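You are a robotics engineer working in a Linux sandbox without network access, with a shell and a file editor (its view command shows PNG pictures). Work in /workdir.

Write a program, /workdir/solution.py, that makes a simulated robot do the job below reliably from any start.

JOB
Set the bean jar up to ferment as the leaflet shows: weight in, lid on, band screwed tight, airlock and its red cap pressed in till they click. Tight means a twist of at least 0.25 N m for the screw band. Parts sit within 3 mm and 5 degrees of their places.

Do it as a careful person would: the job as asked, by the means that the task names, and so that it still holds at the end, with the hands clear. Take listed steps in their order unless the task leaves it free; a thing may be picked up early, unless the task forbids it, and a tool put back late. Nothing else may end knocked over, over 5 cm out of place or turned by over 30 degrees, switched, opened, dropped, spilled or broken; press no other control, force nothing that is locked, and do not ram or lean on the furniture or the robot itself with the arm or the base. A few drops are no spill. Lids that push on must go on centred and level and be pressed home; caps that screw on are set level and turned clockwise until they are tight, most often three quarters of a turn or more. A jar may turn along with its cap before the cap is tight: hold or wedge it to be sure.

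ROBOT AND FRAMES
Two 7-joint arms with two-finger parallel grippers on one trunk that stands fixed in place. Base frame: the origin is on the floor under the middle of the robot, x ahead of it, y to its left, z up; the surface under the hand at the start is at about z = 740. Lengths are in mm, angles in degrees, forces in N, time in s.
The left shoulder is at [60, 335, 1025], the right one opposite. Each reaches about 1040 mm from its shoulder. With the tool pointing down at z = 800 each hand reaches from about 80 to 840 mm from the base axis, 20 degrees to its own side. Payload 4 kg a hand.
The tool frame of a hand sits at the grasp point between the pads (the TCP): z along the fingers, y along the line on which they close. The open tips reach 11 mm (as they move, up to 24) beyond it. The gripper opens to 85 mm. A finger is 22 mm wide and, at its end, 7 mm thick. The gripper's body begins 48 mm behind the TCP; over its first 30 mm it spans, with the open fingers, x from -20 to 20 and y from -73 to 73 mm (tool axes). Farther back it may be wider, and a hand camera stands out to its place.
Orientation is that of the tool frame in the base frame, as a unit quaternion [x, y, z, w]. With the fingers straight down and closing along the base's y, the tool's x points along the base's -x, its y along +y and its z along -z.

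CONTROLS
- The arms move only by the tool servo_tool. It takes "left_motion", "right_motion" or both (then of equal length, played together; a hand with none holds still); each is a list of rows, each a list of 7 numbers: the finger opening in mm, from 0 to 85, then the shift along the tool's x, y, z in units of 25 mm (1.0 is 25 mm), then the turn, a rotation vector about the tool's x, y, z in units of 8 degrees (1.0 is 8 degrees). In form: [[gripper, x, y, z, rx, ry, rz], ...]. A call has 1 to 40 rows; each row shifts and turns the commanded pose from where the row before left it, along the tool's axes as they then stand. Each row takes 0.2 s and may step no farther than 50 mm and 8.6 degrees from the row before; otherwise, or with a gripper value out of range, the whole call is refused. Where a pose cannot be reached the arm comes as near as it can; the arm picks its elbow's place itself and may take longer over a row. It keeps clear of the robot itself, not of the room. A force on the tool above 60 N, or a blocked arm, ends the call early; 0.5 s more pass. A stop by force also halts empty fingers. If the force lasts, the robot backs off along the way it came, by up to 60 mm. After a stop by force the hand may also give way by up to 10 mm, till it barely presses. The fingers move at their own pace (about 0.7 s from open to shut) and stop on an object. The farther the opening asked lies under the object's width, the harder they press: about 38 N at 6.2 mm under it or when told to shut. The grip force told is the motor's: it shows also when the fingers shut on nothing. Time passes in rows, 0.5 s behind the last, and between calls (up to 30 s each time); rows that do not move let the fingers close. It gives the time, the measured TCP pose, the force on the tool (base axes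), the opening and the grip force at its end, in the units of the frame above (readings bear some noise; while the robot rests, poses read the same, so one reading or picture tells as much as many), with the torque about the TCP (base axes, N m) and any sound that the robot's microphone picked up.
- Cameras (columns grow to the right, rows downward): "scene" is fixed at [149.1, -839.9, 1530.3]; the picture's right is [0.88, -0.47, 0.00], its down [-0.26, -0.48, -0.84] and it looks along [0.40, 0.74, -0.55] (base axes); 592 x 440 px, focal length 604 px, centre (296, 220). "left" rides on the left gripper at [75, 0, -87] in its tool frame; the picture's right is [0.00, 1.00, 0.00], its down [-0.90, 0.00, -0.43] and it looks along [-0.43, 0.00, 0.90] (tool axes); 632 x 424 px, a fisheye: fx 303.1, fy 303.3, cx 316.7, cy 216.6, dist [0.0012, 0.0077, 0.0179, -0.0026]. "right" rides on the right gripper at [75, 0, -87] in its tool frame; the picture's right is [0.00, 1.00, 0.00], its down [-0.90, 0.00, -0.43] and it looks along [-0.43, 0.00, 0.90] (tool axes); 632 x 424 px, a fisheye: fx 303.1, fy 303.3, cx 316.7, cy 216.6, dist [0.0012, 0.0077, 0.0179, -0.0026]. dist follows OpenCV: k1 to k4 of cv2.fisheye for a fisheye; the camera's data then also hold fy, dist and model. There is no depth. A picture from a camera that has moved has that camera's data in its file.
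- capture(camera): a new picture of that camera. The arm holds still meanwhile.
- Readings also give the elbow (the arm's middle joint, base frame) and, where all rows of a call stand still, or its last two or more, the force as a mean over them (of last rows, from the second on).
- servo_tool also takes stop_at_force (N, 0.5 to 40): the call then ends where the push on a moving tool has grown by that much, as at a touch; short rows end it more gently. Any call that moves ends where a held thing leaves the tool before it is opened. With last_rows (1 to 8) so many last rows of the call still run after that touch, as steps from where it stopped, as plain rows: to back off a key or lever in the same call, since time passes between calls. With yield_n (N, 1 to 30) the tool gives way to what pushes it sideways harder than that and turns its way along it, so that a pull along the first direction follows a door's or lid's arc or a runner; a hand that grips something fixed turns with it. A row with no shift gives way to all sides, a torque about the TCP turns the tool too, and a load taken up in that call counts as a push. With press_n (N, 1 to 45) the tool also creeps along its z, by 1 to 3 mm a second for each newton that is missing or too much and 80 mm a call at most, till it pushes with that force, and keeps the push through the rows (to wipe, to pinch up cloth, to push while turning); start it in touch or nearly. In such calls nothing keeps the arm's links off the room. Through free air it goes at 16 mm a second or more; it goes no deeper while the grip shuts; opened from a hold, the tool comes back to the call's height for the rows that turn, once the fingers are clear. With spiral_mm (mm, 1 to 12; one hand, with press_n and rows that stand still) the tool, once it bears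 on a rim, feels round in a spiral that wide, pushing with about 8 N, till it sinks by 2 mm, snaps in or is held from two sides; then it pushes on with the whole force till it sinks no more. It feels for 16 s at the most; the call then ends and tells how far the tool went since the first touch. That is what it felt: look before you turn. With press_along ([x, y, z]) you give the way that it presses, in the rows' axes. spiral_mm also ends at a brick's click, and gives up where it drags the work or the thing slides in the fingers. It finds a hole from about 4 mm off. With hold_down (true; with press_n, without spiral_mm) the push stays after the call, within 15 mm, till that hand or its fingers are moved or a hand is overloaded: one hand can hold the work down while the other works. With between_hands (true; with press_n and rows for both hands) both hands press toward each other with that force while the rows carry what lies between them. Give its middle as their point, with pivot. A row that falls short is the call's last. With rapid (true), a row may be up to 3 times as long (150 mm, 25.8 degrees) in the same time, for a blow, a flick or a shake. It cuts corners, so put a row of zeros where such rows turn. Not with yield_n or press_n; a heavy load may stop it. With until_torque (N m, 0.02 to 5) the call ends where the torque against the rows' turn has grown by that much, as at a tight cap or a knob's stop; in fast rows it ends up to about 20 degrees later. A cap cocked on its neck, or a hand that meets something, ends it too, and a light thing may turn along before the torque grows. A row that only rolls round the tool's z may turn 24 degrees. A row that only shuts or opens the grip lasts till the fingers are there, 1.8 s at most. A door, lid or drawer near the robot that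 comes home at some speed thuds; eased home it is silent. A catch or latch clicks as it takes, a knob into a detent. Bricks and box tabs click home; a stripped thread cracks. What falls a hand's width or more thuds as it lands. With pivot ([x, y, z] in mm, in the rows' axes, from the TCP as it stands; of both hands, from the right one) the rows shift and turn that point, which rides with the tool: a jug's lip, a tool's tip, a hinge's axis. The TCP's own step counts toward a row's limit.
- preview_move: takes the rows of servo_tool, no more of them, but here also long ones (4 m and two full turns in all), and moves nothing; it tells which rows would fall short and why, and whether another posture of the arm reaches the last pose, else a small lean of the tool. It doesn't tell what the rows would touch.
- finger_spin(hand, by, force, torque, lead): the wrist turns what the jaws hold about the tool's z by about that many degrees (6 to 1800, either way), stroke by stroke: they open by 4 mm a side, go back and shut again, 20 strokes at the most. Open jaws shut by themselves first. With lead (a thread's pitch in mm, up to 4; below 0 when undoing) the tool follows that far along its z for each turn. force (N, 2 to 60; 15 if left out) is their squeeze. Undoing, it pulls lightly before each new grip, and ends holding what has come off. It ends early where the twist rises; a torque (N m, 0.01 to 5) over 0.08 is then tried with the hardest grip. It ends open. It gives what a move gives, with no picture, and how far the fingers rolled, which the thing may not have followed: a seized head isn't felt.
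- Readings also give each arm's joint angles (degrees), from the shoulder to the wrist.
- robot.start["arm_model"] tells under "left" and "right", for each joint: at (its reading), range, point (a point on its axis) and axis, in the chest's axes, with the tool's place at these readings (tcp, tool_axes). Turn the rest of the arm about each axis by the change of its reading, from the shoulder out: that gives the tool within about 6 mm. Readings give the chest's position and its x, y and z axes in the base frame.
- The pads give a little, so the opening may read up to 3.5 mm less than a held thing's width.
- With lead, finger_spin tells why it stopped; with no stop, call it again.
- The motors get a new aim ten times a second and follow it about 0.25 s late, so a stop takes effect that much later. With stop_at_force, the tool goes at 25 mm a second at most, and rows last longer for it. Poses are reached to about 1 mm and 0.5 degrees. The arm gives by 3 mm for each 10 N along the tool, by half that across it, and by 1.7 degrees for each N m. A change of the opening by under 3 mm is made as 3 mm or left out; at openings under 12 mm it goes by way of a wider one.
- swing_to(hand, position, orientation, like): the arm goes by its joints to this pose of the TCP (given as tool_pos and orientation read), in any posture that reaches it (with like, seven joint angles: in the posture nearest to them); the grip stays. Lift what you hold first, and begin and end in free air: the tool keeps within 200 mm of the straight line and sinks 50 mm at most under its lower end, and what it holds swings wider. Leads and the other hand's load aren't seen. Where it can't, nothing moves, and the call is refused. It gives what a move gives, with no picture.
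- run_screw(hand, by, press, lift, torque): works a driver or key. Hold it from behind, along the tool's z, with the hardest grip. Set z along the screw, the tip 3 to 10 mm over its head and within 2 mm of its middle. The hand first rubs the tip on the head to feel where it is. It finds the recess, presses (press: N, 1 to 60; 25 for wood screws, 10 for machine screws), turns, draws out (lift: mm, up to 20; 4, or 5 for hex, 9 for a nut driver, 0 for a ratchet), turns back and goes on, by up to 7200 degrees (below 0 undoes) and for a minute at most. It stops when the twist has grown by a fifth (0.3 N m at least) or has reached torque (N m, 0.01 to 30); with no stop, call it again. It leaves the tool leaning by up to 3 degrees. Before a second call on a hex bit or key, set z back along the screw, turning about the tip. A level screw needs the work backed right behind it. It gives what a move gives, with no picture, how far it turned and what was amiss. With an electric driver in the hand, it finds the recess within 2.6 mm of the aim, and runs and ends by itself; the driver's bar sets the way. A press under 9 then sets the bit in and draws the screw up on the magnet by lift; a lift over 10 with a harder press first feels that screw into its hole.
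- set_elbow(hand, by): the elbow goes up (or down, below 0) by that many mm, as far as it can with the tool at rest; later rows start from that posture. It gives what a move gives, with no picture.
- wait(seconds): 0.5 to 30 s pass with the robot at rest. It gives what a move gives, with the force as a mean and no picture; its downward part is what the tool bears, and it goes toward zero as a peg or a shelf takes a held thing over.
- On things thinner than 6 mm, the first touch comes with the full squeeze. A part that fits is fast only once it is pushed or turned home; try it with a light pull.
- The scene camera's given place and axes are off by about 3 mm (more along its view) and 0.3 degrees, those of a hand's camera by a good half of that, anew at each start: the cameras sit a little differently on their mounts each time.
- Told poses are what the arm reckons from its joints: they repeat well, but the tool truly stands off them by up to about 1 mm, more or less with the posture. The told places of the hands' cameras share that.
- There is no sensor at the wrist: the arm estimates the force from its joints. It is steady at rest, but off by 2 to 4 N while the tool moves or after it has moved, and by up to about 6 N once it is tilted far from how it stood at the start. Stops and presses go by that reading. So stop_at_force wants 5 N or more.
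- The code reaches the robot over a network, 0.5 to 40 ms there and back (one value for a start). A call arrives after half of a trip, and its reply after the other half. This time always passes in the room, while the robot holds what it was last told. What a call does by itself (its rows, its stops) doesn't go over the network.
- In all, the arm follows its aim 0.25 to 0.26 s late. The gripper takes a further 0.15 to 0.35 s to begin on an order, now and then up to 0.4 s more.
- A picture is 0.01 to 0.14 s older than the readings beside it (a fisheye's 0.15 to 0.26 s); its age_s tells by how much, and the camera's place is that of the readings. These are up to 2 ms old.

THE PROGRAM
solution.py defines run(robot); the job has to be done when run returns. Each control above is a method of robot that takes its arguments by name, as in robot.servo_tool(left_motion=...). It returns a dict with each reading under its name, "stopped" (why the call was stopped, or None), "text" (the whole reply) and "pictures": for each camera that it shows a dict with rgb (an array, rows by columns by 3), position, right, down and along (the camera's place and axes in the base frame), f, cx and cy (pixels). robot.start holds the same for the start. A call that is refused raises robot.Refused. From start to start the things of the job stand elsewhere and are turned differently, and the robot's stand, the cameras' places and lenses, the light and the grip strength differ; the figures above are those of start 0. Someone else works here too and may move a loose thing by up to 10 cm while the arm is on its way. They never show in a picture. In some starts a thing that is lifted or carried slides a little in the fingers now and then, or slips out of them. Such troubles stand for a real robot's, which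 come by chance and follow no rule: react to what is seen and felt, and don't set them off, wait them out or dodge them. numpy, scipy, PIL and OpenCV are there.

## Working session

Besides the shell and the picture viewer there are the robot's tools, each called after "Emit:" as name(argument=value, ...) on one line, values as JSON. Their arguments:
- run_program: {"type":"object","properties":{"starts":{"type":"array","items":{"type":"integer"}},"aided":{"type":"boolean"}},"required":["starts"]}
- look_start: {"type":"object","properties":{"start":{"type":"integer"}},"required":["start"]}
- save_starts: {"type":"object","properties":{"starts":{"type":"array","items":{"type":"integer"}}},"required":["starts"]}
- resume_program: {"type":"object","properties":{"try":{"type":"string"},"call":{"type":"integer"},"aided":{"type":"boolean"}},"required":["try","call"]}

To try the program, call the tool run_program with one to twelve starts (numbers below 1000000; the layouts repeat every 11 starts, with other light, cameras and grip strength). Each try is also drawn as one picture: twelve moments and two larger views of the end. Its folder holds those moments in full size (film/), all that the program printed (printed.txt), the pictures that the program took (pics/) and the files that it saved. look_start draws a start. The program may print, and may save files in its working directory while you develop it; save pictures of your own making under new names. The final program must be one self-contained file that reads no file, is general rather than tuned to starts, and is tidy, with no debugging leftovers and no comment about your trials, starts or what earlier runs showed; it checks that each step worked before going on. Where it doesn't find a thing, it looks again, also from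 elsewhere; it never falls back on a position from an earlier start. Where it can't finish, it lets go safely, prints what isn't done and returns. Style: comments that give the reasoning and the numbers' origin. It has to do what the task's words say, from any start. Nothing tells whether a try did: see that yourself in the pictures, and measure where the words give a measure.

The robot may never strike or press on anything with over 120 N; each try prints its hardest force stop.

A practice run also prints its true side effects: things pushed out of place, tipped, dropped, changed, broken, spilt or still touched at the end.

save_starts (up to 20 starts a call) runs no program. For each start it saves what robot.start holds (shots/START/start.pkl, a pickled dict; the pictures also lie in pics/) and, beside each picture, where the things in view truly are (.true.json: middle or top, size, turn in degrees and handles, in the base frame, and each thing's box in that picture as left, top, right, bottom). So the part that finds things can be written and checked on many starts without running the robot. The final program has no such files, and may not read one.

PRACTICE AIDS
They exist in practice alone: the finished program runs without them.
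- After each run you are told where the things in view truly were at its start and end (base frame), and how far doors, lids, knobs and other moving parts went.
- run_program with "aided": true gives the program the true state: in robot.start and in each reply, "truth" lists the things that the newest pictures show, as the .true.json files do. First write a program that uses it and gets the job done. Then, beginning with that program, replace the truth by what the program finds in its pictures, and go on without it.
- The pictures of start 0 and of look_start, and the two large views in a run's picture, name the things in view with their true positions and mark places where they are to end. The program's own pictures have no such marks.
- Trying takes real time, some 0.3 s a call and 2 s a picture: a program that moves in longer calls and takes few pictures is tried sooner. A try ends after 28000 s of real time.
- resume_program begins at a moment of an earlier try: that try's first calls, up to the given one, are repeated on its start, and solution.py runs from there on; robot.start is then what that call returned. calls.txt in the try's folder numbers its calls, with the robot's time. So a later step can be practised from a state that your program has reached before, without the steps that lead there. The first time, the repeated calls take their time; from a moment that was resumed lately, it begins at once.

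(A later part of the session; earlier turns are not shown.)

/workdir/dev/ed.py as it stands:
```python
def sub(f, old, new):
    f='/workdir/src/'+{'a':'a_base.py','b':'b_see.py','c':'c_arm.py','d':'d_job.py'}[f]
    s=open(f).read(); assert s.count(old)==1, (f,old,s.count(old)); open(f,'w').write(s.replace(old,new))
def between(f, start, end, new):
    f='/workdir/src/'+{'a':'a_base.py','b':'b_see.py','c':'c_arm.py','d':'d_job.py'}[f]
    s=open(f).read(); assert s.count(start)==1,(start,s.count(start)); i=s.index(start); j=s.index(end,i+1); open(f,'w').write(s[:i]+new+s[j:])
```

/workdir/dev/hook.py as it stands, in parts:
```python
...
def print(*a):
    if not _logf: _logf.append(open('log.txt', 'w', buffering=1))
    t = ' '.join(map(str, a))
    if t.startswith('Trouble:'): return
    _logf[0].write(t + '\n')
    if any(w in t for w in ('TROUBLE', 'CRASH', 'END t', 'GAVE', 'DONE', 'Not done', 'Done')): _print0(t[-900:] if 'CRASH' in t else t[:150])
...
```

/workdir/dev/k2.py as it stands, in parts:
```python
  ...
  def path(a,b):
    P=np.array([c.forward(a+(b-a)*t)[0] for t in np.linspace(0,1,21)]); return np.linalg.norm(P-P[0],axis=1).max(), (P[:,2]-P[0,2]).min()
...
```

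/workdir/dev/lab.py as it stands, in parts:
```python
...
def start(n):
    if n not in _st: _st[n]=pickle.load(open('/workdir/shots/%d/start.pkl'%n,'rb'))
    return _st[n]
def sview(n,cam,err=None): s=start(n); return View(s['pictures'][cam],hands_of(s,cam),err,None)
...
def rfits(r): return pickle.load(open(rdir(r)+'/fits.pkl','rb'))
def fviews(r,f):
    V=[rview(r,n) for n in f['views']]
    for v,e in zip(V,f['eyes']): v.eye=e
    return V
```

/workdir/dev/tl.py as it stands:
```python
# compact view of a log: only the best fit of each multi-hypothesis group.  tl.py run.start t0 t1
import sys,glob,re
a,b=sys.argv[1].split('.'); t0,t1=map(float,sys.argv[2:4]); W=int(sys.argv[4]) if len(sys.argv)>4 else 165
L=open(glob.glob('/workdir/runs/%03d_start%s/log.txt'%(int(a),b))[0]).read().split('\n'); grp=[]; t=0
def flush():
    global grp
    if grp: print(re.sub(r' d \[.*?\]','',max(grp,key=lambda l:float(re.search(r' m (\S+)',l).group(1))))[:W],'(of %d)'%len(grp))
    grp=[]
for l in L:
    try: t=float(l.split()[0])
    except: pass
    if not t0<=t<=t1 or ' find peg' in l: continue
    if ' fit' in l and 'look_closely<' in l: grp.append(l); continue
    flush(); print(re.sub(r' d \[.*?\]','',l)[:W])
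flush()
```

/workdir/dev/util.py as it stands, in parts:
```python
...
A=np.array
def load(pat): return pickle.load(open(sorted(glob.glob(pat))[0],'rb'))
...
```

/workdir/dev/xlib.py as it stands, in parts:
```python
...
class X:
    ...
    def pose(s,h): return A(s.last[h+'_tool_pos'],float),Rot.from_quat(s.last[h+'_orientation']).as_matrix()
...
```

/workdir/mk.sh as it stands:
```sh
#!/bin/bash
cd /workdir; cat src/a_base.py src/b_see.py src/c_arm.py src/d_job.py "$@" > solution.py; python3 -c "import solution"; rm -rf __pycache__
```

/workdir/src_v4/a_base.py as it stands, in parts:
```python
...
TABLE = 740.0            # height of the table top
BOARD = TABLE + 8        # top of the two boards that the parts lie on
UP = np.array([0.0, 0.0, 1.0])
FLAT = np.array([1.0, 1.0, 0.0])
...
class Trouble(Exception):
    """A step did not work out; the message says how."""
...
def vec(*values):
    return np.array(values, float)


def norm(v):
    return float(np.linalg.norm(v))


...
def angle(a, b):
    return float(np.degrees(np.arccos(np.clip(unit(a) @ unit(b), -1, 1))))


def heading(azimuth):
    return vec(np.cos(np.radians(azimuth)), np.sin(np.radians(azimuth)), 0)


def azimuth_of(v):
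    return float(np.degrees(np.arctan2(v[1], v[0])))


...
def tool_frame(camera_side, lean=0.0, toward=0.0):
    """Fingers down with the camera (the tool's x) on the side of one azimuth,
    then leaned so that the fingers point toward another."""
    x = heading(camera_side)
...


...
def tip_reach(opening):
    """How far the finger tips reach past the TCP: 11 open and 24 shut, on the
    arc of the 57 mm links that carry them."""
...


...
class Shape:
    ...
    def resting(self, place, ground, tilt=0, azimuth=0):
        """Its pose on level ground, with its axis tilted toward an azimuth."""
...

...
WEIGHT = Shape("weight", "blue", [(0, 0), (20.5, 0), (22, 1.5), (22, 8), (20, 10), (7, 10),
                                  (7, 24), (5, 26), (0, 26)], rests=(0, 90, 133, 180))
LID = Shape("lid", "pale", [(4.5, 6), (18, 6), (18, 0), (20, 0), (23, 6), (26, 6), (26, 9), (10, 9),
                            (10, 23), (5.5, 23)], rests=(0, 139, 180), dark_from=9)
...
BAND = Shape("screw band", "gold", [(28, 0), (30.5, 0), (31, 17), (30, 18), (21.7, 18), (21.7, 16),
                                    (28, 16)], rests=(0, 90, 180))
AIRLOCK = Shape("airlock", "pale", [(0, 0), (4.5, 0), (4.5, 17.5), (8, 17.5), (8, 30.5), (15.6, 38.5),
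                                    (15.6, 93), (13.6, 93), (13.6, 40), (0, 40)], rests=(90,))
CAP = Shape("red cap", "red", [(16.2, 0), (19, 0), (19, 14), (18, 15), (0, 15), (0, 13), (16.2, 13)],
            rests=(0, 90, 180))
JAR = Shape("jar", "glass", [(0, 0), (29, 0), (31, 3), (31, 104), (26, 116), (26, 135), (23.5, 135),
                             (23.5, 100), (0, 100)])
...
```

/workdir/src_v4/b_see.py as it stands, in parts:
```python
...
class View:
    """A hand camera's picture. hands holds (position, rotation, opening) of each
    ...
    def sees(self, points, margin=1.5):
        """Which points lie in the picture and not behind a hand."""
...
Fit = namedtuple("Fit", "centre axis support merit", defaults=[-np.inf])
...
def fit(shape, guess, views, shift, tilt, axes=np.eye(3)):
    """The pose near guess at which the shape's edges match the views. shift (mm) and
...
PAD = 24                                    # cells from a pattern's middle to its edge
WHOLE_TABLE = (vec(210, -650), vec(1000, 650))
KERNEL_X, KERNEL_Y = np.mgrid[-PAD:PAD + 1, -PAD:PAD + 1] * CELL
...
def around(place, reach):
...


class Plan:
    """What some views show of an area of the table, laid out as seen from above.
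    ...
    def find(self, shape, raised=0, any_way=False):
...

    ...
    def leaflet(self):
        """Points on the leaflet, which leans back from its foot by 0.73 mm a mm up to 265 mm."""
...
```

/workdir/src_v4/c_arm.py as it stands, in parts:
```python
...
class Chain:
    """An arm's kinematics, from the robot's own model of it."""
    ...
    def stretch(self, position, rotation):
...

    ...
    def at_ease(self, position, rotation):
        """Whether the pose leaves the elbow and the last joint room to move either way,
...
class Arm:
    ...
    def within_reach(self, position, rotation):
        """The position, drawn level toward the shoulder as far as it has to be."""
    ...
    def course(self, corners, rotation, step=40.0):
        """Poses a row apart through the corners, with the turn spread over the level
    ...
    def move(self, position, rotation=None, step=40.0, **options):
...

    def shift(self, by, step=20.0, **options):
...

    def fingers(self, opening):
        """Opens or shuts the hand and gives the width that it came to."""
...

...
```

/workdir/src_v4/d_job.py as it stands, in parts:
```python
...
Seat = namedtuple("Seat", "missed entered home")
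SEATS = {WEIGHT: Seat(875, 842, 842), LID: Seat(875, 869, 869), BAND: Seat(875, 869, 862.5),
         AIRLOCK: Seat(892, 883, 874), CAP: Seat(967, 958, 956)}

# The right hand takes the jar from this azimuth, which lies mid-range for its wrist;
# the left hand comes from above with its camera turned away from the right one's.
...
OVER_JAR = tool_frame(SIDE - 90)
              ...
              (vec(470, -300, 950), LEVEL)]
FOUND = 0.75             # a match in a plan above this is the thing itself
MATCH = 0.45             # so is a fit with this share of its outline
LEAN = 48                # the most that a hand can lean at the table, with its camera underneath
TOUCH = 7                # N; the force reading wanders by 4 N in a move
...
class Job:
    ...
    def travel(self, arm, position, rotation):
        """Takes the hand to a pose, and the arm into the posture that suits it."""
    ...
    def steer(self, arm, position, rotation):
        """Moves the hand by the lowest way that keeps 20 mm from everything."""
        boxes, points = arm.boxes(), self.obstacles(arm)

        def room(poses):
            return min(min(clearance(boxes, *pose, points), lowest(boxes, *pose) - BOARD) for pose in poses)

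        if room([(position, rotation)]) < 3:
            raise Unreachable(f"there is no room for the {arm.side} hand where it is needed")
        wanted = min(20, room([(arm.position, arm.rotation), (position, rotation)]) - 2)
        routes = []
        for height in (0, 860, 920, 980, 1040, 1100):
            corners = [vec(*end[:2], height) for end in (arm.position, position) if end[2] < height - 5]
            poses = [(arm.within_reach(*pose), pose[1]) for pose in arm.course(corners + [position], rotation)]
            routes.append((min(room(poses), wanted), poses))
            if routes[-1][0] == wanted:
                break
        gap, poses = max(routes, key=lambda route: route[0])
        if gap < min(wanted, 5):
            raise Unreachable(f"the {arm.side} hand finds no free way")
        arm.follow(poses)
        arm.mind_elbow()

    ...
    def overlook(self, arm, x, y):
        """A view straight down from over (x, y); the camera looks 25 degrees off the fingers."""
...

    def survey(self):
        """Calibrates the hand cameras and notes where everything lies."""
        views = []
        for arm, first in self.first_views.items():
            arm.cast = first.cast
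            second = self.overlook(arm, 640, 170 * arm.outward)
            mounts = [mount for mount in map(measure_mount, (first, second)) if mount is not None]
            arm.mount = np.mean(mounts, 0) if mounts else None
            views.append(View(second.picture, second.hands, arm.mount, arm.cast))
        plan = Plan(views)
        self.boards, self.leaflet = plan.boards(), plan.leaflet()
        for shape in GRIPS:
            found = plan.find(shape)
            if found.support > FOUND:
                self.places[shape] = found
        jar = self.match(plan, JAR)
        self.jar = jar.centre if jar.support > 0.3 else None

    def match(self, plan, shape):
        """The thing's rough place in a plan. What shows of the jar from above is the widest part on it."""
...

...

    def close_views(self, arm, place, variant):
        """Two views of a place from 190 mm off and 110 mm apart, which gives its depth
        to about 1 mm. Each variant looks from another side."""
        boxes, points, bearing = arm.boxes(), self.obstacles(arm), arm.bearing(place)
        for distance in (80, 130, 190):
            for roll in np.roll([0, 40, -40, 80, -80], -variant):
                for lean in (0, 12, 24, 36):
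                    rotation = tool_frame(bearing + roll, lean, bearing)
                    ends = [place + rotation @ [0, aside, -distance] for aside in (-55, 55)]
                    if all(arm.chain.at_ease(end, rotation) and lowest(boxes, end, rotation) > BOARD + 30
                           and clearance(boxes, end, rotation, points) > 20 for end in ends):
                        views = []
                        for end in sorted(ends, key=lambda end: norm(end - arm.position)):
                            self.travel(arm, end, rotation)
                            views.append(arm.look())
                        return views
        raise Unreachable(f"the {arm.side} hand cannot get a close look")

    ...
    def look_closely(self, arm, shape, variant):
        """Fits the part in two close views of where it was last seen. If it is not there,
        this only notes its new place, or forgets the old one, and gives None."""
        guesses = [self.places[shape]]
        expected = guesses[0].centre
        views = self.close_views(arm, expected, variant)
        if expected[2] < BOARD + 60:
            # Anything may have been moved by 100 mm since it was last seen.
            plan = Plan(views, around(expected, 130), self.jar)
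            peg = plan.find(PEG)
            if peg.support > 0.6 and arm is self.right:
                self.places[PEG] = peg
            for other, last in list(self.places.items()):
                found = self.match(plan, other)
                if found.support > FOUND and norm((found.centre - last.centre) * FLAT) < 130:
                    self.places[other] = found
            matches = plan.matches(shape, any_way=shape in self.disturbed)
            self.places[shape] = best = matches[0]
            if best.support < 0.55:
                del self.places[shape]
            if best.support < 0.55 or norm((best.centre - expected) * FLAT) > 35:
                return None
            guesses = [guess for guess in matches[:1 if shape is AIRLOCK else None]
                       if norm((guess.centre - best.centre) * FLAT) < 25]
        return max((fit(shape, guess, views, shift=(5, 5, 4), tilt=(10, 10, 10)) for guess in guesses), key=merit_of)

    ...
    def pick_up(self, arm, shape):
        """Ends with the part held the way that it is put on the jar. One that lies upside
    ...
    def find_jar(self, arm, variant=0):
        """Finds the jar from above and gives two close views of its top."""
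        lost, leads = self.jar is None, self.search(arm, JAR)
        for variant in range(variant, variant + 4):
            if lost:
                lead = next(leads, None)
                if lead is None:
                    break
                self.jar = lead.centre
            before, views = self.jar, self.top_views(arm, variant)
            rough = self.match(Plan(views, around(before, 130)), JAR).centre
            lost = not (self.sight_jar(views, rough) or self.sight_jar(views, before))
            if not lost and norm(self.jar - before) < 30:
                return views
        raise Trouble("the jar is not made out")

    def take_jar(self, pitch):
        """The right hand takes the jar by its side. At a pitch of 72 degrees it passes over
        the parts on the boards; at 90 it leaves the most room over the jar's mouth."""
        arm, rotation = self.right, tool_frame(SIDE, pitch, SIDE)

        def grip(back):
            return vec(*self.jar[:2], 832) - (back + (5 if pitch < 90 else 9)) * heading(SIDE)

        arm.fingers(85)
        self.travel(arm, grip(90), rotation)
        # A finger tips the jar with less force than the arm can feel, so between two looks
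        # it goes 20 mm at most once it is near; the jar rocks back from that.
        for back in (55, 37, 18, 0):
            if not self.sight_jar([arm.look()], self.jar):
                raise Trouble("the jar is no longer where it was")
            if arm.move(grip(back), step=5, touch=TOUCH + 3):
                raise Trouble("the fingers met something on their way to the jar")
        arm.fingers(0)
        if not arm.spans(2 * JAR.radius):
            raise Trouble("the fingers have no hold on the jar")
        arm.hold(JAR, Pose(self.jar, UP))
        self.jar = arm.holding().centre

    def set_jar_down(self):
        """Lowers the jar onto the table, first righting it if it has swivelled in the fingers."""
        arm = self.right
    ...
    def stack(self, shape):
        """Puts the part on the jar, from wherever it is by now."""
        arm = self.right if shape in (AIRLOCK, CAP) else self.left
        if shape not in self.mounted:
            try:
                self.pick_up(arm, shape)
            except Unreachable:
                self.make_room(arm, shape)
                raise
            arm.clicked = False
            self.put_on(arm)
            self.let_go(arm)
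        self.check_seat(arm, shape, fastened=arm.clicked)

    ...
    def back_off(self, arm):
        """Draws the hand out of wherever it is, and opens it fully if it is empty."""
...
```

```bash
cd /workdir && cat dev/lab.py | head -60; ls dev; ls shots | head; grep -h "find jar" runs/039_*/log.txt | awk '{print $4, $6}' | sort | awk '{a[$1]=a[$1]" "$2} END{for(k in a) print k, a[k]}' | cut -c1-400
```

```text
import sys; sys.path.insert(0,'/workdir/dev')
from util import *
for f in sorted(glob.glob('/workdir/src/[a-c]_*.py')): exec(compile(open(f).read(),f,'exec'))
np.set_printoptions(precision=2,suppress=True,linewidth=200)
def hands_of(r,cam): return [(A(r[h+'_tool_pos'],float),Rot.from_quat(r[h+'_orientation']).as_matrix(),r[h+'_gripper_width']) for h in (cam,'left' if cam=='right' else 'right')]
_st={}
def start(n):
    if n not in _st: _st[n]=pickle.load(open('/workdir/shots/%d/start.pkl'%n,'rb'))
    return _st[n]
def sview(n,cam,err=None): s=start(n); return View(s['pictures'][cam],hands_of(s,cam),err,None)
def oview(pat,n=9,err=None):
    f=sorted(glob.glob('/workdir/runs/'+pat+'*'))[0]; d=pickle.load(open(f,'rb')); cam=f.split('/')[-1].split('_')[1]
    v=View(d['pic'],hands_of(d['read'],cam),err,sview(n,cam).cast); v.truth={t['name']:t for t in d['truth'] or []}; return v
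def draw(v,items,size=None,z=3,label=''):
    im=np.ascontiguousarray(v.picture['rgb'][...,::-1]); sh,po=items[0]
    c=v.project(po.centre); size=size or 75
    x0,y0=int(c[0]-size),int(c[1]-size)
    im=cv2.warpAffine(im,np.float32([[z,0,-z*x0],[0,z,-z*y0]]),(int(2*size*z),int(2*size*z)),flags=cv2.INTER_CUBIC)
    for sh,po in items:
        F=frame_of(po.axis); p,ac,dk,ct=sh.edges((v.eye-po.centre)@F); P=po.centre+p@F.T; ok=v.sees(P)
        for q,k in zip((v.project(P[ok])-[x0,y0])*z,ct[ok]): cv2.circle(im,(int(round(q[0])),int(round(q[1]))),1,(0,255,255) if k else (255,0,255),-1)
    cv2.putText(im,label,(4,14),0,.45,(0,255,0),1)
    return im
def rdir(r):
    r=str(r); a,_,b=r.partition('.')
    return sorted(glob.glob('/workdir/runs/%03d_'%int(a)+('start'+b if b else '*')))[0]
def rview(r,n):
    d=pickle.load(open(rdir(r)+'/v%03d.pkl'%n,'rb')); d['pic']['rgb']=cv2.imdecode(d['pic']['rgb'],1)
    v=View(d['pic'],d['hands'],d['mount'],d['cast']); v.truth=d['truth']; v.who=d['who']; v.load=d['load']; v.side=d['side']; v.n=n; return v
def rfits(r): return pickle.load(open(rdir(r)+'/fits.pkl','rb'))
def fviews(r,f):
    V=[rview(r,n) for n in f['views']]
    for v,e in zip(V,f['eyes']): v.eye=e
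    return V
crowd.py
cs.py
e1.py
e10.py
e11.py
e12.py
e2.py
e3.py
e4.py
e5.py
e6.py
e7.py
e8.py
e9.py
ed.py
hook.py
k1.py
k2.py
kin.py
lab.py
model9.py
prov.py
sf.py
show.py
st.py
sv.py
t1.py
t10.py
t11.py
t12.py
t2.py
t3.py
t4.py
t5.py
t6.py
t7.py
t8.py
t9.py
tl.py
tumble.py
util.py
v.py
xlib.py
0
1
10
11
12
13
14
15
16
17
match<survey  1.01 1.01 1.02 1.02 1.03 1.04 1.05 1.06 1.06 1.09 1.10 1.12
match<find_jar  0.80 0.84 0.86 0.88 0.89 0.90 0.93 0.94 0.94 0.95 0.97 0.97
```

```bash
cd /workdir/dev && cat > t13.py <<'E'
from lab import *
s=start(0)
ch=Chain(s['arm_model']['left'],A(s['chest position'],float),A(s['chest axes'],float))
v0=sview(0,'left')
p0,R0,_=v0.hands[0]
def vw(x,y,roll):
    pos=vec(x,y,1020); b=azimuth_of(pos-ch.shoulder); R=tool_frame(b+roll,25,b+roll)
    pic=dict(v0.picture)
    for k in ('right','down','along'): pic[k]=R@(R0.T@A(v0.picture[k]))
    pic['position']=pos+R@(R0.T@(A(v0.picture['position'])-p0))
    v=View(pic,[(pos,R,85.),(vec(440,-280,1020),tool_frame(0),85.)],None,v0.cast)
    return v,ch.at_ease(pos,R),ch.stretch(pos,R)
X,Y=np.mgrid[240:900:40,-200:700:50]
P=np.stack([X,Y,np.full(X.shape,755.)],-1).astype(float)
def cov(st):
    c=np.zeros(X.shape,int)
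    for t in st:
        v,ok,stx=vw(*t); print(t,ok,round(stx))
        d=np.linalg.norm((P-v.eye)[...,:2],axis=-1)
        m=np.ones(X.shape,bool)
        for dx,dy in ((0,0),(30,0),(-30,0),(0,30),(0,-30)): m&=v.sees(P+[dx,dy,0],4)
        c+=m&(d<330)
    print('    ',Y[0]); 
    for i in range(len(X)): print(X[i,0],' '.join('%4d'%k for k in c[i]))
cov([(600,170,0),(460,170,0),(460,400,0),(660,400,0),(720,150,0),(600,0,0),(460,0,0)])
cov([(600,170,0),(460,170,0),(440,400,70),(660,400,0),(720,150,0),(600,0,0),(440,80,-70)])
cov([(600,170,0),(460,170,0),(440,400,80),(660,450,0),(720,150,0),(600,0,0),(420,100,-80)])
E
python3 t13.py
```

```text
(600, 170, 0) True 514
(460, 170, 0) True 409
(460, 400, 0) True 389
(660, 400, 0) True 547
(720, 150, 0) True 620
(600, 0, 0) True 575
(460, 0, 0) True 479
     [-200 -150 -100  -50    0   50  100  150  200  250  300  350  400  450  500  550  600  650]
240    0    0    0    0    0    0    0    0    0    0    0    0    0    0    0    0    0    0
280    1    0    0    0    0    0    0    1    0    0    0    0    0    0    0    0    0    0
320    1    0    1    0    0    1    0    1    1    1    1    1    1    1    0    0    0    0
360    1    1    1    1    1    1    1    1    1    1    2    1    1    1    0    0    0    0
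400    1    2    2    2    2    1    2    2    1    1    1    1    1    1    0    0    0    1
440    2    2    2    2    3    3    2    2    2    1    0    1    1    1    1    0    1    1
480    2    2    2    2    3    3    4    3    2    2    2    1    1    1    1    1    1    1
520    2    4    3    4    3    3    3    4    3    3    2    2    2    2    1    1    1    1
560    2    4    4    4    4    3    5    4    3    3    3    3    3    3    1    1    1    1
600    2    4    4    4    4    4    6    5    5    4    3    3    3    3    1    1    1    1
640    2    4    5    4    4    4    4    5    5    5    2    3    3    3    2    1    2    2
680    2    4    5    5    4    4    6    6    6    3    4    4    4    3    2    2    2    2
720    1    4    4    4    5    5    6    6    7    5    4    4    3    3    2    2    2    1
760    1    2    4    4    4    4    6    6    5    6    4    3    4    3    2    1    1    1
800    1    2    4    4    4    4    4    5    5    5    4    3    3    2    1    1    1    1
840    1    2    2    3    3    3    3    4    4    3    3    3    3    2    1    1    1    1
880    0    2    2    2    3    3    3    4    3    3    3    3    2    1    1    1    1    1
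(600, 170, 0) True 514
(460, 170, 0) True 409
(440, 400, 70) True 455
(660, 400, 0) True 547
(720, 150, 0) True 620
(600, 0, 0) True 575
(440, 80, -70) True 512
     [-200 -150 -100  -50    0   50  100  150  200  250  300  350  400  450  500  550  600  650]
240    1    1    1    1    1    1    1    0    0    0    0    0    0    1    1    1    1    1
280    1    1    1    1    1    1    0    1    0    0    0    0    0    0    1    1    1    1
320    1    1    2    1    1    1    0    1    1    1    0    0    0    1    1    1    1    1
360    1    1    2    2    1    1    1    1    1    2    2    1    1    1    1    1    1    1
400    1    2    2    2    2    1    2    2    2    3    2    1    1    1    1    1    1    1
440    2    2    2    2    3    3    2    3    3    2    1    1    1    1    1    1    1    1
480    2    2    2    2    3    3    3    3    3    3    2    1    1    1    1    1    1    1
520    2    4    3    4    3    3    3    4    3    2    1    1    2    2    1    1    1    1
560    2    4    4    4    4    2    4    3    3    2    2    2    2    3    1    1    1    1
600    2    4    4    4    4    3    4    3    3    3    2    2    3    3    1    1    1    1
640    2    4    5    4    4    3    3    3    3    3    1    2    3    3    2    1    2    2
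680    1    4    5    5    4    4    5    4    4    2    3    4    4    3    2    2    2    2
720    1    3    4    4    5    4    5    5    5    4    3    4    3    3    2    2    2    1
760    1    2    3    3    3    3    5    5    5    5    3    3    4    3    2    1    1    1
800    1    2    3    3    3    3    4    5    5    5    3    3    3    2    1    1    1    1
840    1    2    2    3    3    3    3    4    4    3    3    3    3    2    1    1    1    1
880    0    2    2    2    3    3    3    4    3    3    3    3    2    1    1    1    1    1
(600, 170, 0) True 514
(460, 170, 0) True 409
(440, 400, 80) True 473
(660, 450, 0) True 554
(720, 150, 0) True 620
(600, 0, 0) True 575
(420, 100, -80) True 508
     [-200 -150 -100  -50    0   50  100  150  200  250  300  350  400  450  500  550  600  650]
240    0    1    1    1    1    1    1    1    0    0    0    0    0    1    1    1    1    1
280    0    1    1    1    1    1    1    1    0    0    0    0    0    1    1    1    1    1
320    1    1    2    1    1    1    1    1    1    1    0    0    1    1    1    1    1    1
360    1    1    2    2    1    1    1    2    1    2    2    1    1    1    1    1    1    1
400    1    2    2    2    2    1    2    2    2    3    2    1    1    1    1    1    1    1
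440    2    2    2    2    3    3    2    3    3    3    1    1    1    1    1    1    1    1
480    2    2    2    2    3    3    3    3    3    4    2    1    1    1    1    1    1    1
520    2    4    3    4    3    3    2    4    3    3    1    2    2    2    2    1    1    1
560    2    4    4    4    4    2    4    3    3    2    1    2    2    3    2    1    1    1
600    1    4    4    4    4    3    4    3    3    3    2    1    2    3    2    1    1    1
640    1    4    5    4    4    3    3    3    3    3    1    1    3    3    2    2    1    2
680    1    3    5    5    4    3    4    3    4    2    2    3    4    3    2    2    2    2
720    1    3    3    3    5    4    4    5    5    4    3    3    3    3    2    2    2    1
760    1    2    3    3    3    3    4    5    5    5    3    2    4    3    2    1    1    1
800    1    2    3    3    3    3    3    5    5    5    3    3    3    2    1    1    1    1
840    1    2    2    3    3    3    3    3    4    3    3    3    3    2    1    1    1    1
880    0    2    2    2    3    3    3    3    3    3    3    3    2    1    1    1    1    1
```

```bash
cd /workdir/dev && sed -i '/^cov(/d' t13.py && cat >> t13.py <<'E'
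cov([(600,170,0),(460,170,0),(460,400,0),(660,450,0),(720,150,0),(600,0,0),(440,0,0),(380,250,0),(380,520,0)])
cov([(600,170,0),(460,170,0),(460,400,0),(660,450,0),(720,150,0),(600,0,0),(460,0,0),(380,280,110),(380,300,-110)])
E
python3 t13.py
```

```text
(600, 170, 0) True 514
(460, 170, 0) True 409
(460, 400, 0) True 389
(660, 450, 0) True 554
(720, 150, 0) True 620
(600, 0, 0) True 575
(440, 0, 0) True 466
(380, 250, 0) True 341
(380, 520, 0) True 365
     [-200 -150 -100  -50    0   50  100  150  200  250  300  350  400  450  500  550  600  650]
240    1    0    0    0    0    0    0    0    1    1    1    1    0    1    1    0    0    0
280    1    0    0    1    1    1    0    1    1    1    1    1    1    1    1    1    0    0
320    1    0    1    1    2    2    1    1    2    2    2    2    2    2    1    1    1    0
360    1    1    1    3    2    2    1    3    2    2    3    1    1    2    1    1    1    1
400    1    2    2    3    3    2    3    3    2    2    2    1    1    2    1    1    1    2
440    2    2    2    3    4    4    3    3    3    2    1    2    1    3    3    2    2    2
480    2    2    2    3    4    4    4    4    3    3    4    2    3    3    3    3    2    2
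520    2    4    3    5    4    4    4    5    4    5    3    4    4    4    4    3    2    2
560    2    4    4    5    5    4    7    5    4    5    4    5    5    5    4    2    2    2
600    2    4    4    4    5    5    7    6    6    5    5    4    5    5    4    2    2    2
640    2    4    5    4    4    5    5    6    6    6    3    4    5    5    3    3    2    3
680    2    4    5    5    4    4    5    5    7    4    4    6    6    4    3    3    3    2
720    1    4    4    4    5    5    5    6    6    5    5    5    3    4    3    3    2    1
760    1    2    4    4    4    4    5    5    5    6    4    3    4    3    2    1    1    1
800    1    2    3    3    3    3    3    5    5    5    4    3    3    2    1    1    1    1
840    1    2    2    3    3    3    3    3    4    3    3    3    3    2    1    1    1    1
880    0    2    2    2    3    3    3    3    3    3    3    3    2    1    1    1    1    1
(600, 170, 0) True 514
(460, 170, 0) True 409
(460, 400, 0) True 389
(660, 450, 0) True 554
(720, 150, 0) True 620
(600, 0, 0) True 575
(460, 0, 0) True 479
(380, 280, 110) True 477
(380, 300, -110) True 475
     [-200 -150 -100  -50    0   50  100  150  200  250  300  350  400  450  500  550  600  650]
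240    0    0    0    0    0    1    1    1    1    1    2    1    1    1    1    1    0    0
280    1    0    0    0    1    1    1    2    1    2    2    1    1    1    1    1    0    0
320    1    0    1    0    1    2    1    3    3    3    3    3    2    2    1    1    0    0
360    1    1    1    2    2    2    2    3    3    3    4    3    3    3    1    1    0    0
400    1    2    2    3    3    2    3    4    3    3    3    3    3    3    1    1    1    1
440    2    2    2    2    4    4    3    4    4    3    2    3    3    3    2    1    2    1
480    2    2    2    2    4    4    5    5    4    2    3    3    3    2    2    2    2    1
520    2    4    3    4    4    4    4    5    4    3    1    3    4    3    3    2    2    1
560    2    4    4    4    4    4    6    5    4    3    2    4    4    4    3    2    1    1
600    2    4    4    4    4    5    7    6    6    4    4    3    4    4    3    2    1    1
640    2    4    5    4    4    4    5    6    6    5    3    3    4    4    3    2    1    2
680    2    4    5    5    4    4    5    5    6    3    3    5    5    3    2    2    2    2
720    1    4    4    4    5    5    5    6    7    5    4    4    3    3    2    2    2    1
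760    1    2    4    4    4    4    5    6    5    6    4    3    4    3    2    1    1    1
800    1    2    4    4    4    4    3    5    5    5    4    3    3    2    1    1    1    1
840    1    2    2    3    3    3    3    3    4    3    3    3    3    2    1    1    1    1
880    0    2    2    2    3    3    3    3    3    3    3    3    2    1    1    1    1    1
```

```bash
cd /workdir/dev && cat > e13.py <<'E'
from ed import *
sub('d','''        routes = []
        for height''','''        # A part that slips out keeps the hand's speed and rolls on, so it is carried at 75 mm/s.
        routes, step = [], 15 if arm.load else 40
        for height''')
sub('d','''            poses = [(arm.within_reach(*pose), pose[1]) for pose in arm.course(corners + [position], rotation)]''',
'''            poses = [(arm.within_reach(*pose), pose[1]) for pose in arm.course(corners + [position], rotation, step)]''')
between('d','''        jar = self.match(plan, JAR)
        self.jar = jar.centre''','''    def close_views''','''        jar = self.matches(plan, JAR)[0]
        self.jar = jar.centre if jar.support > 0.3 else None

    def matches(self, plan, shape):
        """The thing's rough places in a plan, best first. What shows of the jar from above
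        is the widest part on it."""
        for part in (BAND, LID, WEIGHT):
            if shape is JAR and part in self.mounted:
                found = plan.find(part, SEATS[part].home - BOARD)
                return [Fit(*JAR.resting(found.centre, TABLE), found.support)]
        return plan.matches(shape, any_way=shape in self.disturbed)

    def search(self, arm, shape):
        """Looks for a thing from one place after another and yields where it may be: a clear
        match at once, and in the end the doubtful ones, likeliest first."""
        stations, leads = list(STATIONS), []
        # The leaflet's white edge and the drawings along it pass for parts.
        ruled_out = list(self.leaflet[self.leaflet[:, 2] < BOARD])
        while stations or leads:
            if stations:
                x, y = stations.pop(0)
                with suppress(Unreachable):
                    view = self.overlook(arm, x, y * arm.outward)
                    leads += self.matches(Plan([view], jar=None if shape is JAR else self.jar), shape)
            leads = [lead for lead in leads
                     if lead.support > LIKELY and all(norm((lead.centre - at) * FLAT) > 40 for at in ruled_out)]
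            best = max(leads, key=support_of, default=None)
            if best and (best.support > 0.9 or not stations):
                ruled_out.append(best.centre)
                yield best

''')
sub('d','''                found = self.match(plan, other)
''','''                found = self.matches(plan, other)[0]
''')
sub('d','''            matches = plan.matches(shape, any_way=shape in self.disturbed)
            self.places[shape] = best = matches[0]
            if best.support < 0.55:
                del self.places[shape]
            if best.support < 0.55 or''','''            matches = self.matches(plan, shape)
            self.places[shape] = best = matches[0]
            if best.support < LIKELY:
                del self.places[shape]
            if best.support < LIKELY or''')
sub('d','''rough = self.match(Plan(views, around(before, 130)), JAR).centre''','''rough = self.matches(Plan(views, around(before, 130)), JAR)[0].centre''')
sub('d','''FOUND = 0.75             # a match in a plan above this is the thing itself
MATCH = 0.45             # so is a fit with this share of its outline
''','''# Places (ahead, outward) from which a hand camera, taken together, sees all the table that its arm reaches.
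STATIONS = [(600, 170), (460, 170), (380, 250), (380, 520), (660, 450), (720, 150), (600, 0), (440, 0)]
LIKELY = 0.55            # a match in a plan above this is worth a closer look
FOUND = 0.75             # above this it is the thing itself
MATCH = 0.45             # so is a fit with this share of its outline
''')
sub('b','WHOLE_TABLE = (vec(210, -650), vec(1000, 650))','WHOLE_TABLE = (vec(210, -700), vec(1000, 700))')
E
python3 e13.py; cd ..; grep -n "self.match(" src/d_job.py; awk 'length>120' src/*.py; python3 dev/tl.py 39.68 150 330 170 | head -90
```

```text
 154.0   find lid     match<look_closely s 1.10 c [627.5 20.0 759.5] err [0.5 1.0 3.5] tt 13
 154.0   find ew band match<look_closely s 0.99 c [670.0 140.0 757.0] err [1.0 -2.0 0.0]
 154.0   fit52 lid     look_closely<locate v[26, 27] s 0.87 m 179 c [626.8 19.7 756.7] tilt 12.9 err [-0.2 0.7 0.7] tt 13 (of 1)
 154.0   grasp lid pos [621.9 17.7 779.7] cam az 20 lean 13 askew 0 width 20 (0.1 s)
 160.1   fit53 lid     grasp<pick_up v[28] s 0.96 m 100 c [626.3 19.5 756.9] tilt 12.9 err [-0.7 0.5 0.9] tt 13
 163.9   fit54 lid     grasp<pick_up v[29] s 0.96 m 82 c [626.7 19.4 756.8] tilt 12.9 err [-0.3 0.4 0.8] tt 13
 167.6   fit55 lid     lies_straight<pick_up v[30] s 0.95 m 53 c [626.0 20.4 811.2] tilt 13.0 err [-0.0 0.4 0.2] tt 13
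 167.6   fit56 lid     lies_straight<pick_up v[30] s 0.96 m 50 c [626.0 20.4 811.5] tilt 13.1 err [0.0 0.4 0.5] tt 13
 167.6   fit57 lid     lies_straight<pick_up v[30] s 0.96 m 51 c [626.1 20.4 811.5] tilt 13.2 err [0.1 0.4 0.5] tt 13
 171.8   fit58 lid     lies_straight<hover v[31] s 0.77 m 44 c [412.1 -28.4 910.2] tilt 0.3 err [-0.9 0.6 -0.8]
 171.8   fit59 lid     lies_straight<hover v[31] s 0.78 m 51 c [412.3 -28.4 911.3] tilt 0.6 err [-0.7 0.6 0.3]
 171.8   fit60 lid     lies_straight<hover v[31] s 0.82 m 56 c [412.6 -28.5 911.6] tilt 0.5 err [-0.4 0.5 0.6]
 171.8   fit61 jar     sight_jar<aim v[31] s 0.74 m 93 c [469.6 -50.4 807.8] tilt 0.0 err [-0.4 0.6 -0.2]
 177.2   DESCENT lid foot [0.0 0.5 882.6] -> [-0.4 -0.3 869.8]
 186.1   fit62 lid     check_seat<stack v[32, 33] s 0.91 m 173 c [469.5 -50.5 881.4] tilt 0.3 err [0.5 0.5 0.4]
 191.2   find ew band match<look_closely s 1.12 c [670.0 142.5 757.0] err [1.0 0.5 0.0]
 191.2   fit63 ew band look_closely<locate v[34, 35] s 0.86 m 277 c [668.9 142.9 757.4] tilt 0.5 err [-0.1 0.9 0.4] (of 1)
 191.2   grasp screw band pos [668.9 142.9 771.0] cam az -20 lean 0 askew 0 width 62 (0.1 s)
 196.3   fit64 ew band grasp<pick_up v[36] s 0.84 m 120 c [668.7 142.6 756.8] tilt 0.0 err [-0.3 0.6 -0.2]
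 200.1   fit65 ew band grasp<pick_up v[37] s 0.93 m 183 c [668.6 142.4 757.0] tilt 0.2 err [-0.4 0.4 0.0]
 204.4   fit66 ew band lies_straight<pick_up v[38] s 0.98 m 170 c [669.5 143.5 811.6] tilt 0.2 err [-0.5 0.5 0.6]
 204.4   fit67 ew band lies_straight<pick_up v[38] s 0.97 m 165 c [669.6 143.4 811.8] tilt 0.2 err [-0.4 0.4 0.8]
 204.4   fit68 ew band lies_straight<pick_up v[38] s 0.97 m 165 c [669.6 143.4 811.8] tilt 0.2 err [-0.4 0.4 0.8]
 208.5   fit69 ew band lies_straight<hover v[39] s 0.26 m -26 c [411.1 -27.9 924.7] tilt 0.8 err [-1.9 1.1 -7.3]
 208.5   fit70 ew band lies_straight<hover v[39] s 0.97 m 181 c [412.8 -28.4 931.8] tilt 0.6 err [-0.2 0.6 -0.2]
 208.5   fit71 ew band lies_straight<hover v[39] s 0.98 m 174 c [413.0 -28.5 932.1] tilt 0.4 err [-0.0 0.5 0.1]
 208.5   fit72 grommet sight_jar<aim v[39] s 0.41 m -2 c [473.2 -50.5 885.0] tilt 0.0 err [0.2 0.5 1.0] tt 20
 215.5   DESCENT screw band foot [-0.1 -0.8 899.2] -> [0.5 -1.2 875.0]
 219.3   fit73 ew band lies_straight<hover v[40] s 0.97 m 176 c [417.4 -29.6 923.6] tilt 0.7 err [0.4 0.4 0.6] tt 1
 219.3   fit74 ew band lies_straight<hover v[40] s 0.97 m 176 c [417.5 -29.6 923.7] tilt 0.7 err [0.5 0.4 0.7] tt 1
 219.3   fit75 ew band lies_straight<hover v[40] s 0.97 m 173 c [417.5 -29.6 923.7] tilt 0.7 err [0.5 0.4 0.7] tt 1
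 219.3   fit76 grommet sight_jar<aim v[40] s 0.55 m -4 c [472.9 -51.4 885.0] tilt 0.0 err [-0.1 -0.4 2.0] tt 21
 226.2   DESCENT screw band foot [-0.2 -0.3 900.0] -> [0.1 -0.3 875.4]
 230.9   fit77 ew band lies_straight<hover v[41] s 0.98 m 179 c [417.6 -31.2 923.6] tilt 1.4 err [-0.4 0.8 0.6] tt 1
 230.9   fit78 ew band lies_straight<hover v[41] s 0.97 m 176 c [417.6 -31.2 923.6] tilt 1.4 err [-0.4 0.8 0.6] tt 1
 230.9   fit79 ew band lies_straight<hover v[41] s 0.97 m 176 c [417.6 -31.2 923.6] tilt 1.5 err [-0.4 0.8 0.6] tt 1
 230.9   fit80 grommet sight_jar<aim v[41] s 0.51 m -6 c [472.5 -51.0 885.0] tilt 0.0 err [-0.5 0.0 2.0] tt 21
 238.2   DESCENT screw band foot [-0.7 0.2 899.7] -> [-1.3 -0.2 874.1]
 242.3   fit81 ew band lies_straight<hover v[42] s 0.97 m 178 c [416.6 -29.3 925.0] tilt 1.2 err [-0.4 -0.3 1.0] tt 1
 242.3   fit82 ew band lies_straight<hover v[42] s 0.97 m 179 c [416.6 -29.3 925.0] tilt 1.2 err [-0.4 -0.3 1.0] tt 1
 242.3   fit83 ew band lies_straight<hover v[42] s 0.97 m 179 c [416.6 -29.3 925.0] tilt 1.2 err [-0.4 -0.3 1.0] tt 1
 242.3   fit84 grommet sight_jar<aim v[42] s 0.53 m -9 c [472.3 -51.0 885.0] tilt 0.0 err [0.3 0.0 2.0] tt 18
 249.1   DESCENT screw band foot [-0.0 -1.3 900.5] -> [0.7 -1.4 875.4]
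 253.1   fit85 ew band lies_straight<hover v[43] s 0.98 m 174 c [415.9 -30.1 923.3] tilt 1.3 err [-0.1 -0.1 0.3] tt 1
 253.1   fit86 ew band lies_straight<hover v[43] s 0.98 m 173 c [415.9 -30.1 923.4] tilt 1.3 err [-0.1 -0.1 0.4] tt 1
 253.1   fit87 ew band lies_straight<hover v[43] s 0.98 m 173 c [415.9 -30.1 923.4] tilt 1.3 err [-0.1 -0.1 0.4] tt 1
 253.1   fit88 grommet sight_jar<aim v[43] s 0.57 m -4 c [472.4 -51.1 885.0] tilt 0.0 err [0.4 -0.1 2.0] tt 16
 259.8   DESCENT screw band foot [0.6 1.2 899.6] -> [0.4 0.8 875.5]
 263.8   fit89 ew band lies_straight<hover v[44] s 0.97 m 174 c [416.0 -30.2 923.6] tilt 1.5 err [0.0 0.8 0.6] tt 1
 263.8   fit90 ew band lies_straight<hover v[44] s 0.97 m 171 c [416.0 -30.2 923.6] tilt 1.5 err [0.0 0.8 0.6] tt 1
 263.8   fit91 ew band lies_straight<hover v[44] s 0.97 m 174 c [416.0 -30.2 923.6] tilt 1.5 err [0.0 0.8 0.6] tt 1
 263.8   fit92 grommet sight_jar<aim v[44] s 0.53 m -6 c [472.2 -51.2 885.0] tilt 0.0 err [0.2 -0.2 2.0] tt 16
 270.4   DESCENT screw band foot [-2.0 -0.7 900.2] -> [-1.2 -0.3 873.8]
 274.5   fit93 ew band lies_straight<hover v[45] s 0.98 m 175 c [415.3 -30.1 923.9] tilt 1.6 err [0.3 -0.1 0.9] tt 2
 274.5   fit94 ew band lies_straight<hover v[45] s 0.97 m 174 c [415.3 -30.1 923.9] tilt 1.6 err [0.3 -0.1 0.9] tt 2
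 274.5   fit95 ew band lies_straight<hover v[45] s 0.97 m 171 c [415.3 -30.1 923.9] tilt 1.6 err [0.3 -0.1 0.9] tt 2
 274.5   fit96 grommet sight_jar<aim v[45] s 0.55 m -4 c [472.5 -51.0 885.0] tilt 0.0 err [0.5 -0.0 2.0] tt 19
 281.4   DESCENT screw band foot [0.9 -1.1 899.6] -> [0.0 -0.1 875.3]
 285.4   fit97 ew band lies_straight<hover v[46] s 0.98 m 176 c [416.0 -31.1 923.3] tilt 2.0 err [-0.0 -0.1 0.3] tt 2
 285.4   fit98 ew band lies_straight<hover v[46] s 0.97 m 178 c [416.0 -31.1 923.2] tilt 2.1 err [-0.0 -0.1 0.2] tt 2
 285.4   fit99 ew band lies_straight<hover v[46] s 0.97 m 179 c [416.0 -31.1 923.2] tilt 2.1 err [-0.0 -0.1 0.2] tt 2
 285.4   fit100 grommet sight_jar<aim v[46] s 0.49 m -12 c [472.6 -51.1 885.0] tilt 0.0 err [0.6 -0.1 2.0] tt 19
 292.2   DESCENT screw band foot [-0.8 1.2 900.1] -> [-1.0 0.8 874.9]
 296.4   fit101 ew band lies_straight<hover v[47] s 0.97 m 176 c [416.1 -30.0 924.2] tilt 2.4 err [0.1 -0.0 0.2] tt 2
 296.4   fit102 ew band lies_straight<hover v[47] s 0.97 m 174 c [416.1 -30.0 924.2] tilt 2.4 err [0.1 -0.0 0.2] tt 2
 296.4   fit103 ew band lies_straight<hover v[47] s 0.97 m 176 c [416.1 -30.0 924.2] tilt 2.4 err [0.1 -0.0 0.2] tt 2
 296.4   fit104 grommet sight_jar<aim v[47] s 0.53 m -6 c [472.4 -51.0 885.0] tilt 0.0 err [0.4 -0.0 2.0] tt 16
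 303.8   DESCENT screw band foot [-1.3 -2.6 900.5] -> [-0.9 -0.9 869.7]
 312.9   fit105 ew band check_seat<stack v[48, 49] s 0.72 m 168 c [471.7 -51.3 881.0] tilt 0.8 err [-0.3 0.7 -0.0] tt 1
```

```bash
cd /workdir/dev && cat > t14.py <<'E'
from lab import *
import sys
from multiprocessing import Pool
def one(d):
    r=os.path.basename(d); r=str(int(r[:3]))+'.'+r.split('start')[1]
    out=[]
    try: F=rfits(r)
    except Exception: return out
    for i,f in enumerate(F):
        if f['who']=='sight_jar<aim' and f['shape']=='JAR':
            v=fviews(r,f)[0]
            if v.load and v.load[0]=='lid':
                g=WEIGHT.resting(f['fit'][0],842)
                w=fit(WEIGHT,g,[v],shift=(2,2,2),tilt=(10,10,10))
                t=v.truth.get('pickle weight')
                out.append('%s:%d s %.2f tilt %.1f d %s true %s'%(r,i,w.support,angle(w.axis,UP),w.centre-g.centre,t and (t['centre'],t.get('tilt'))))
    return out
import os
ds=sorted(glob.glob('/workdir/runs/03[3579]_*'))
with Pool(4) as p:
    for o in p.map(one,ds):
        for l in o: print(l)
E
nproc; python3 t14.py
```

```text
2
33.40:51 s 1.00 tilt 1.9 d [ 0.57 -0.23  0.34] true ([481.0, -40.0, 855.0], 0)
33.41:22 s 1.00 tilt 0.8 d [ 0.66 -0.43  0.82] true ([471.0, -51.0, 855.0], 0)
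33.42:38 s 0.95 tilt 1.5 d [ 0.73 -0.52  0.4 ] true ([481.0, -38.0, 855.0], 0)
33.43:22 s 0.82 tilt 1.6 d [ 0.63 -0.28  0.22] true ([482.0, -40.0, 855.0], 0)
33.44:22 s 1.00 tilt 1.8 d [ 1.06 -0.47  0.64] true ([481.0, -40.0, 855.0], 0)
33.45:50 s 0.95 tilt 1.4 d [0.49 0.47 0.81] true ([484.0, -36.0, 855.0], 0)
33.47:22 s 0.91 tilt 1.5 d [ 0.74 -0.45  0.42] true ([431.0, -62.0, 855.0], 0)
33.48:22 s 0.98 tilt 0.7 d [ 0.76 -0.42  0.73] true ([480.0, -39.0, 855.0], 0)
33.49:51 s 0.91 tilt 1.6 d [0.76 0.23 0.01] true ([481.0, -39.0, 855.0], 0)
33.50:22 s 0.87 tilt 1.9 d [ 1.2  -0.47  0.86] true ([481.0, -40.0, 855.0], 0)
35.34:22 s 0.80 tilt 1.6 d [ 1.3  -0.23  0.8 ] true ([481.0, -37.0, 855.0], 0)
35.35:37 s 0.76 tilt 1.3 d [ 0.17 -0.26  0.8 ] true ([469.0, -50.0, 855.0], 0)
35.45:51 s 0.93 tilt 1.1 d [ 0.32 -0.41  0.86] true ([480.0, -42.0, 855.0], 0)
35.46:22 s 0.96 tilt 1.6 d [0.64 0.09 0.29] true ([470.0, -52.0, 855.0], 0)
35.51:51 s 1.00 tilt 1.4 d [ 1.   -0.35  0.8 ] true ([481.0, -41.0, 855.0], 0)
35.52:22 s 0.89 tilt 1.8 d [ 1.22 -0.25  0.29] true ([471.0, -52.0, 855.0], 0)
35.53:37 s 0.89 tilt 1.8 d [ 0.77 -0.28 -0.16] true ([481.0, -39.0, 855.0], 0)
35.54:22 s 0.87 tilt 1.4 d [-0.51 -0.31  1.39] true ([469.0, -39.0, 855.0], 0)
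35.55:50 s 1.00 tilt 1.8 d [ 0.96 -0.49  0.71] true ([480.0, -40.0, 855.0], 0)
35.56:22 s 0.76 tilt 1.1 d [ 0.89 -0.18  0.71] true ([483.0, -41.0, 855.0], 0)
35.57:22 s 0.85 tilt 1.5 d [0.98 0.06 0.1 ] true ([470.0, -49.0, 855.0], 0)
35.58:22 s 0.82 tilt 1.6 d [0.69 0.37 0.43] true ([431.0, -54.0, 855.0], 0)
37.55:29 s 1.00 tilt 1.8 d [-1.03 -0.23  0.71] true ([479.0, -39.0, 855.0], 0)
37.57:29 s 0.82 tilt 1.5 d [ 0.66 -0.25  0.35] true ([470.0, -49.0, 855.0], 0)
37.59:44 s 0.91 tilt 1.0 d [ 0.43 -0.63  1.02] true ([480.0, -39.0, 855.0], 0)
39.61:30 s 0.87 tilt 1.8 d [ 1.02 -0.45  0.75] true ([480.0, -40.0, 855.0], 0)
39.62:89 s 1.00 tilt 1.7 d [ 0.94 -0.37  0.5 ] true ([481.0, -41.0, 855.0], 0)
39.63:30 s 0.98 tilt 2.3 d [ 0.81 -0.59 -0.14] true ([471.0, -52.0, 855.0], 0)
39.64:58 s 0.93 tilt 1.4 d [ 1.02 -0.3   0.09] true ([478.0, -39.0, 855.0], 0)
39.65:58 s 0.76 tilt 1.9 d [ 1.04 -0.4   0.51] true ([481.0, -41.0, 855.0], 0)
39.66:30 s 1.00 tilt 1.8 d [ 0.71 -0.4   0.69] true ([480.0, -40.0, 855.0], 0)
39.67:30 s 0.87 tilt 0.7 d [ 0.71 -0.44  0.76] true ([481.0, -39.0, 855.0], 0)
39.68:61 s 0.82 tilt 1.6 d [-1.22  0.09  0.56] true ([469.0, -51.0, 855.0], 0)
39.69:30 s 0.89 tilt 1.8 d [ 1.16 -0.4   0.69] true ([430.0, -59.0, 855.0], 0)
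39.69:43 s 0.89 tilt 1.5 d [ 0.96 -0.78  0.71] true ([430.0, -60.0, 855.0], 0)
39.70:30 s 0.91 tilt 1.9 d [ 0.97 -0.61  0.75] true ([483.0, -40.0, 855.0], 0)
39.71:61 s 0.87 tilt 1.5 d [ 1.07 -0.32  0.53] true ([481.0, -40.0, 855.0], 0)
39.72:30 s 0.96 tilt 1.6 d [ 0.76 -0.58  0.47] true ([481.0, -40.0, 855.0], 0)
```

```bash
cd /workdir/dev && cat > e14.py <<'E'
from ed import *
sub('d','''         AIRLOCK: Seat(892, 883, 874), CAP: Seat(967, 958, 956)}
''','''         AIRLOCK: Seat(892, 883, 874), CAP: Seat(967, 958, 956)}
COVERS = {LID: WEIGHT, BAND: LID}       # the loose part that lies under each of these
''')
sub('d','''            raise Trouble("the jar is no longer where it was")
        if shape is CAP:
''','''            raise Trouble("the jar is no longer where it was")
        if shape in COVERS:
            # A last look at what is about to be covered: a cocked lid would keep the band off its thread.
            under = COVERS[shape]
            found = fit(under, under.resting(self.jar, SEATS[under].home), [view], shift=(2, 2, 2), tilt=(10, 10, 10))
            if found.support < MATCH or angle(found.axis, UP) > 7:
                self.mounted.remove(under)
                self.places[under] = found
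                raise Trouble(f"the {under.name} no longer lies level in its place")
        if shape is CAP:
''')
sub('d','''        if shape not in self.mounted:
            try:
                self.pick_up(arm, shape)
''','''        if shape not in self.mounted:
            if shape in COVERS and COVERS[shape] not in self.mounted:
                self.stack(COVERS[shape])
            try:
                self.pick_up(arm, shape)
''')
E
python3 e14.py; cd ..; awk 'length>120' src/*.py
cat > dev/cock.py <<'E'


# ======== development: cocks the seated lid on purpose (not part of the final program)
_C = dict(done=False)
_stack0 = Job.stack
def _stack(self, shape):
    _stack0(self, shape)
    if shape is LID and not _C['done']:
        _C['done'] = True
        arm = self.left
        rng = np.random.default_rng(int(self.first_views[arm].picture['rgb'].astype(np.int64).sum()) % 1000)
        arm.fingers(38)
        pos = vec(*self.jar[:2], 869 + 11 + tip_reach(20))
        self.mounted.remove(LID)
        self.travel(arm, pos + 40 * UP, OVER_JAR)
        self.mounted.append(LID)
        arm.move(pos, step=5)
        arm.fingers(0)
        arm.shift(9 * UP, step=3, pressing=True)
        d = rng.uniform(4, 8) * heading(rng.uniform(0, 360))
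        arm.shift(d, step=3, pressing=True)
        arm.fingers(40)
        self.back_off(arm)
        print('DONE provoke cocked', d)
Job.stack = _stack
E
./mk.sh dev/hook.py dev/cock.py
```

```text
(no output)
```

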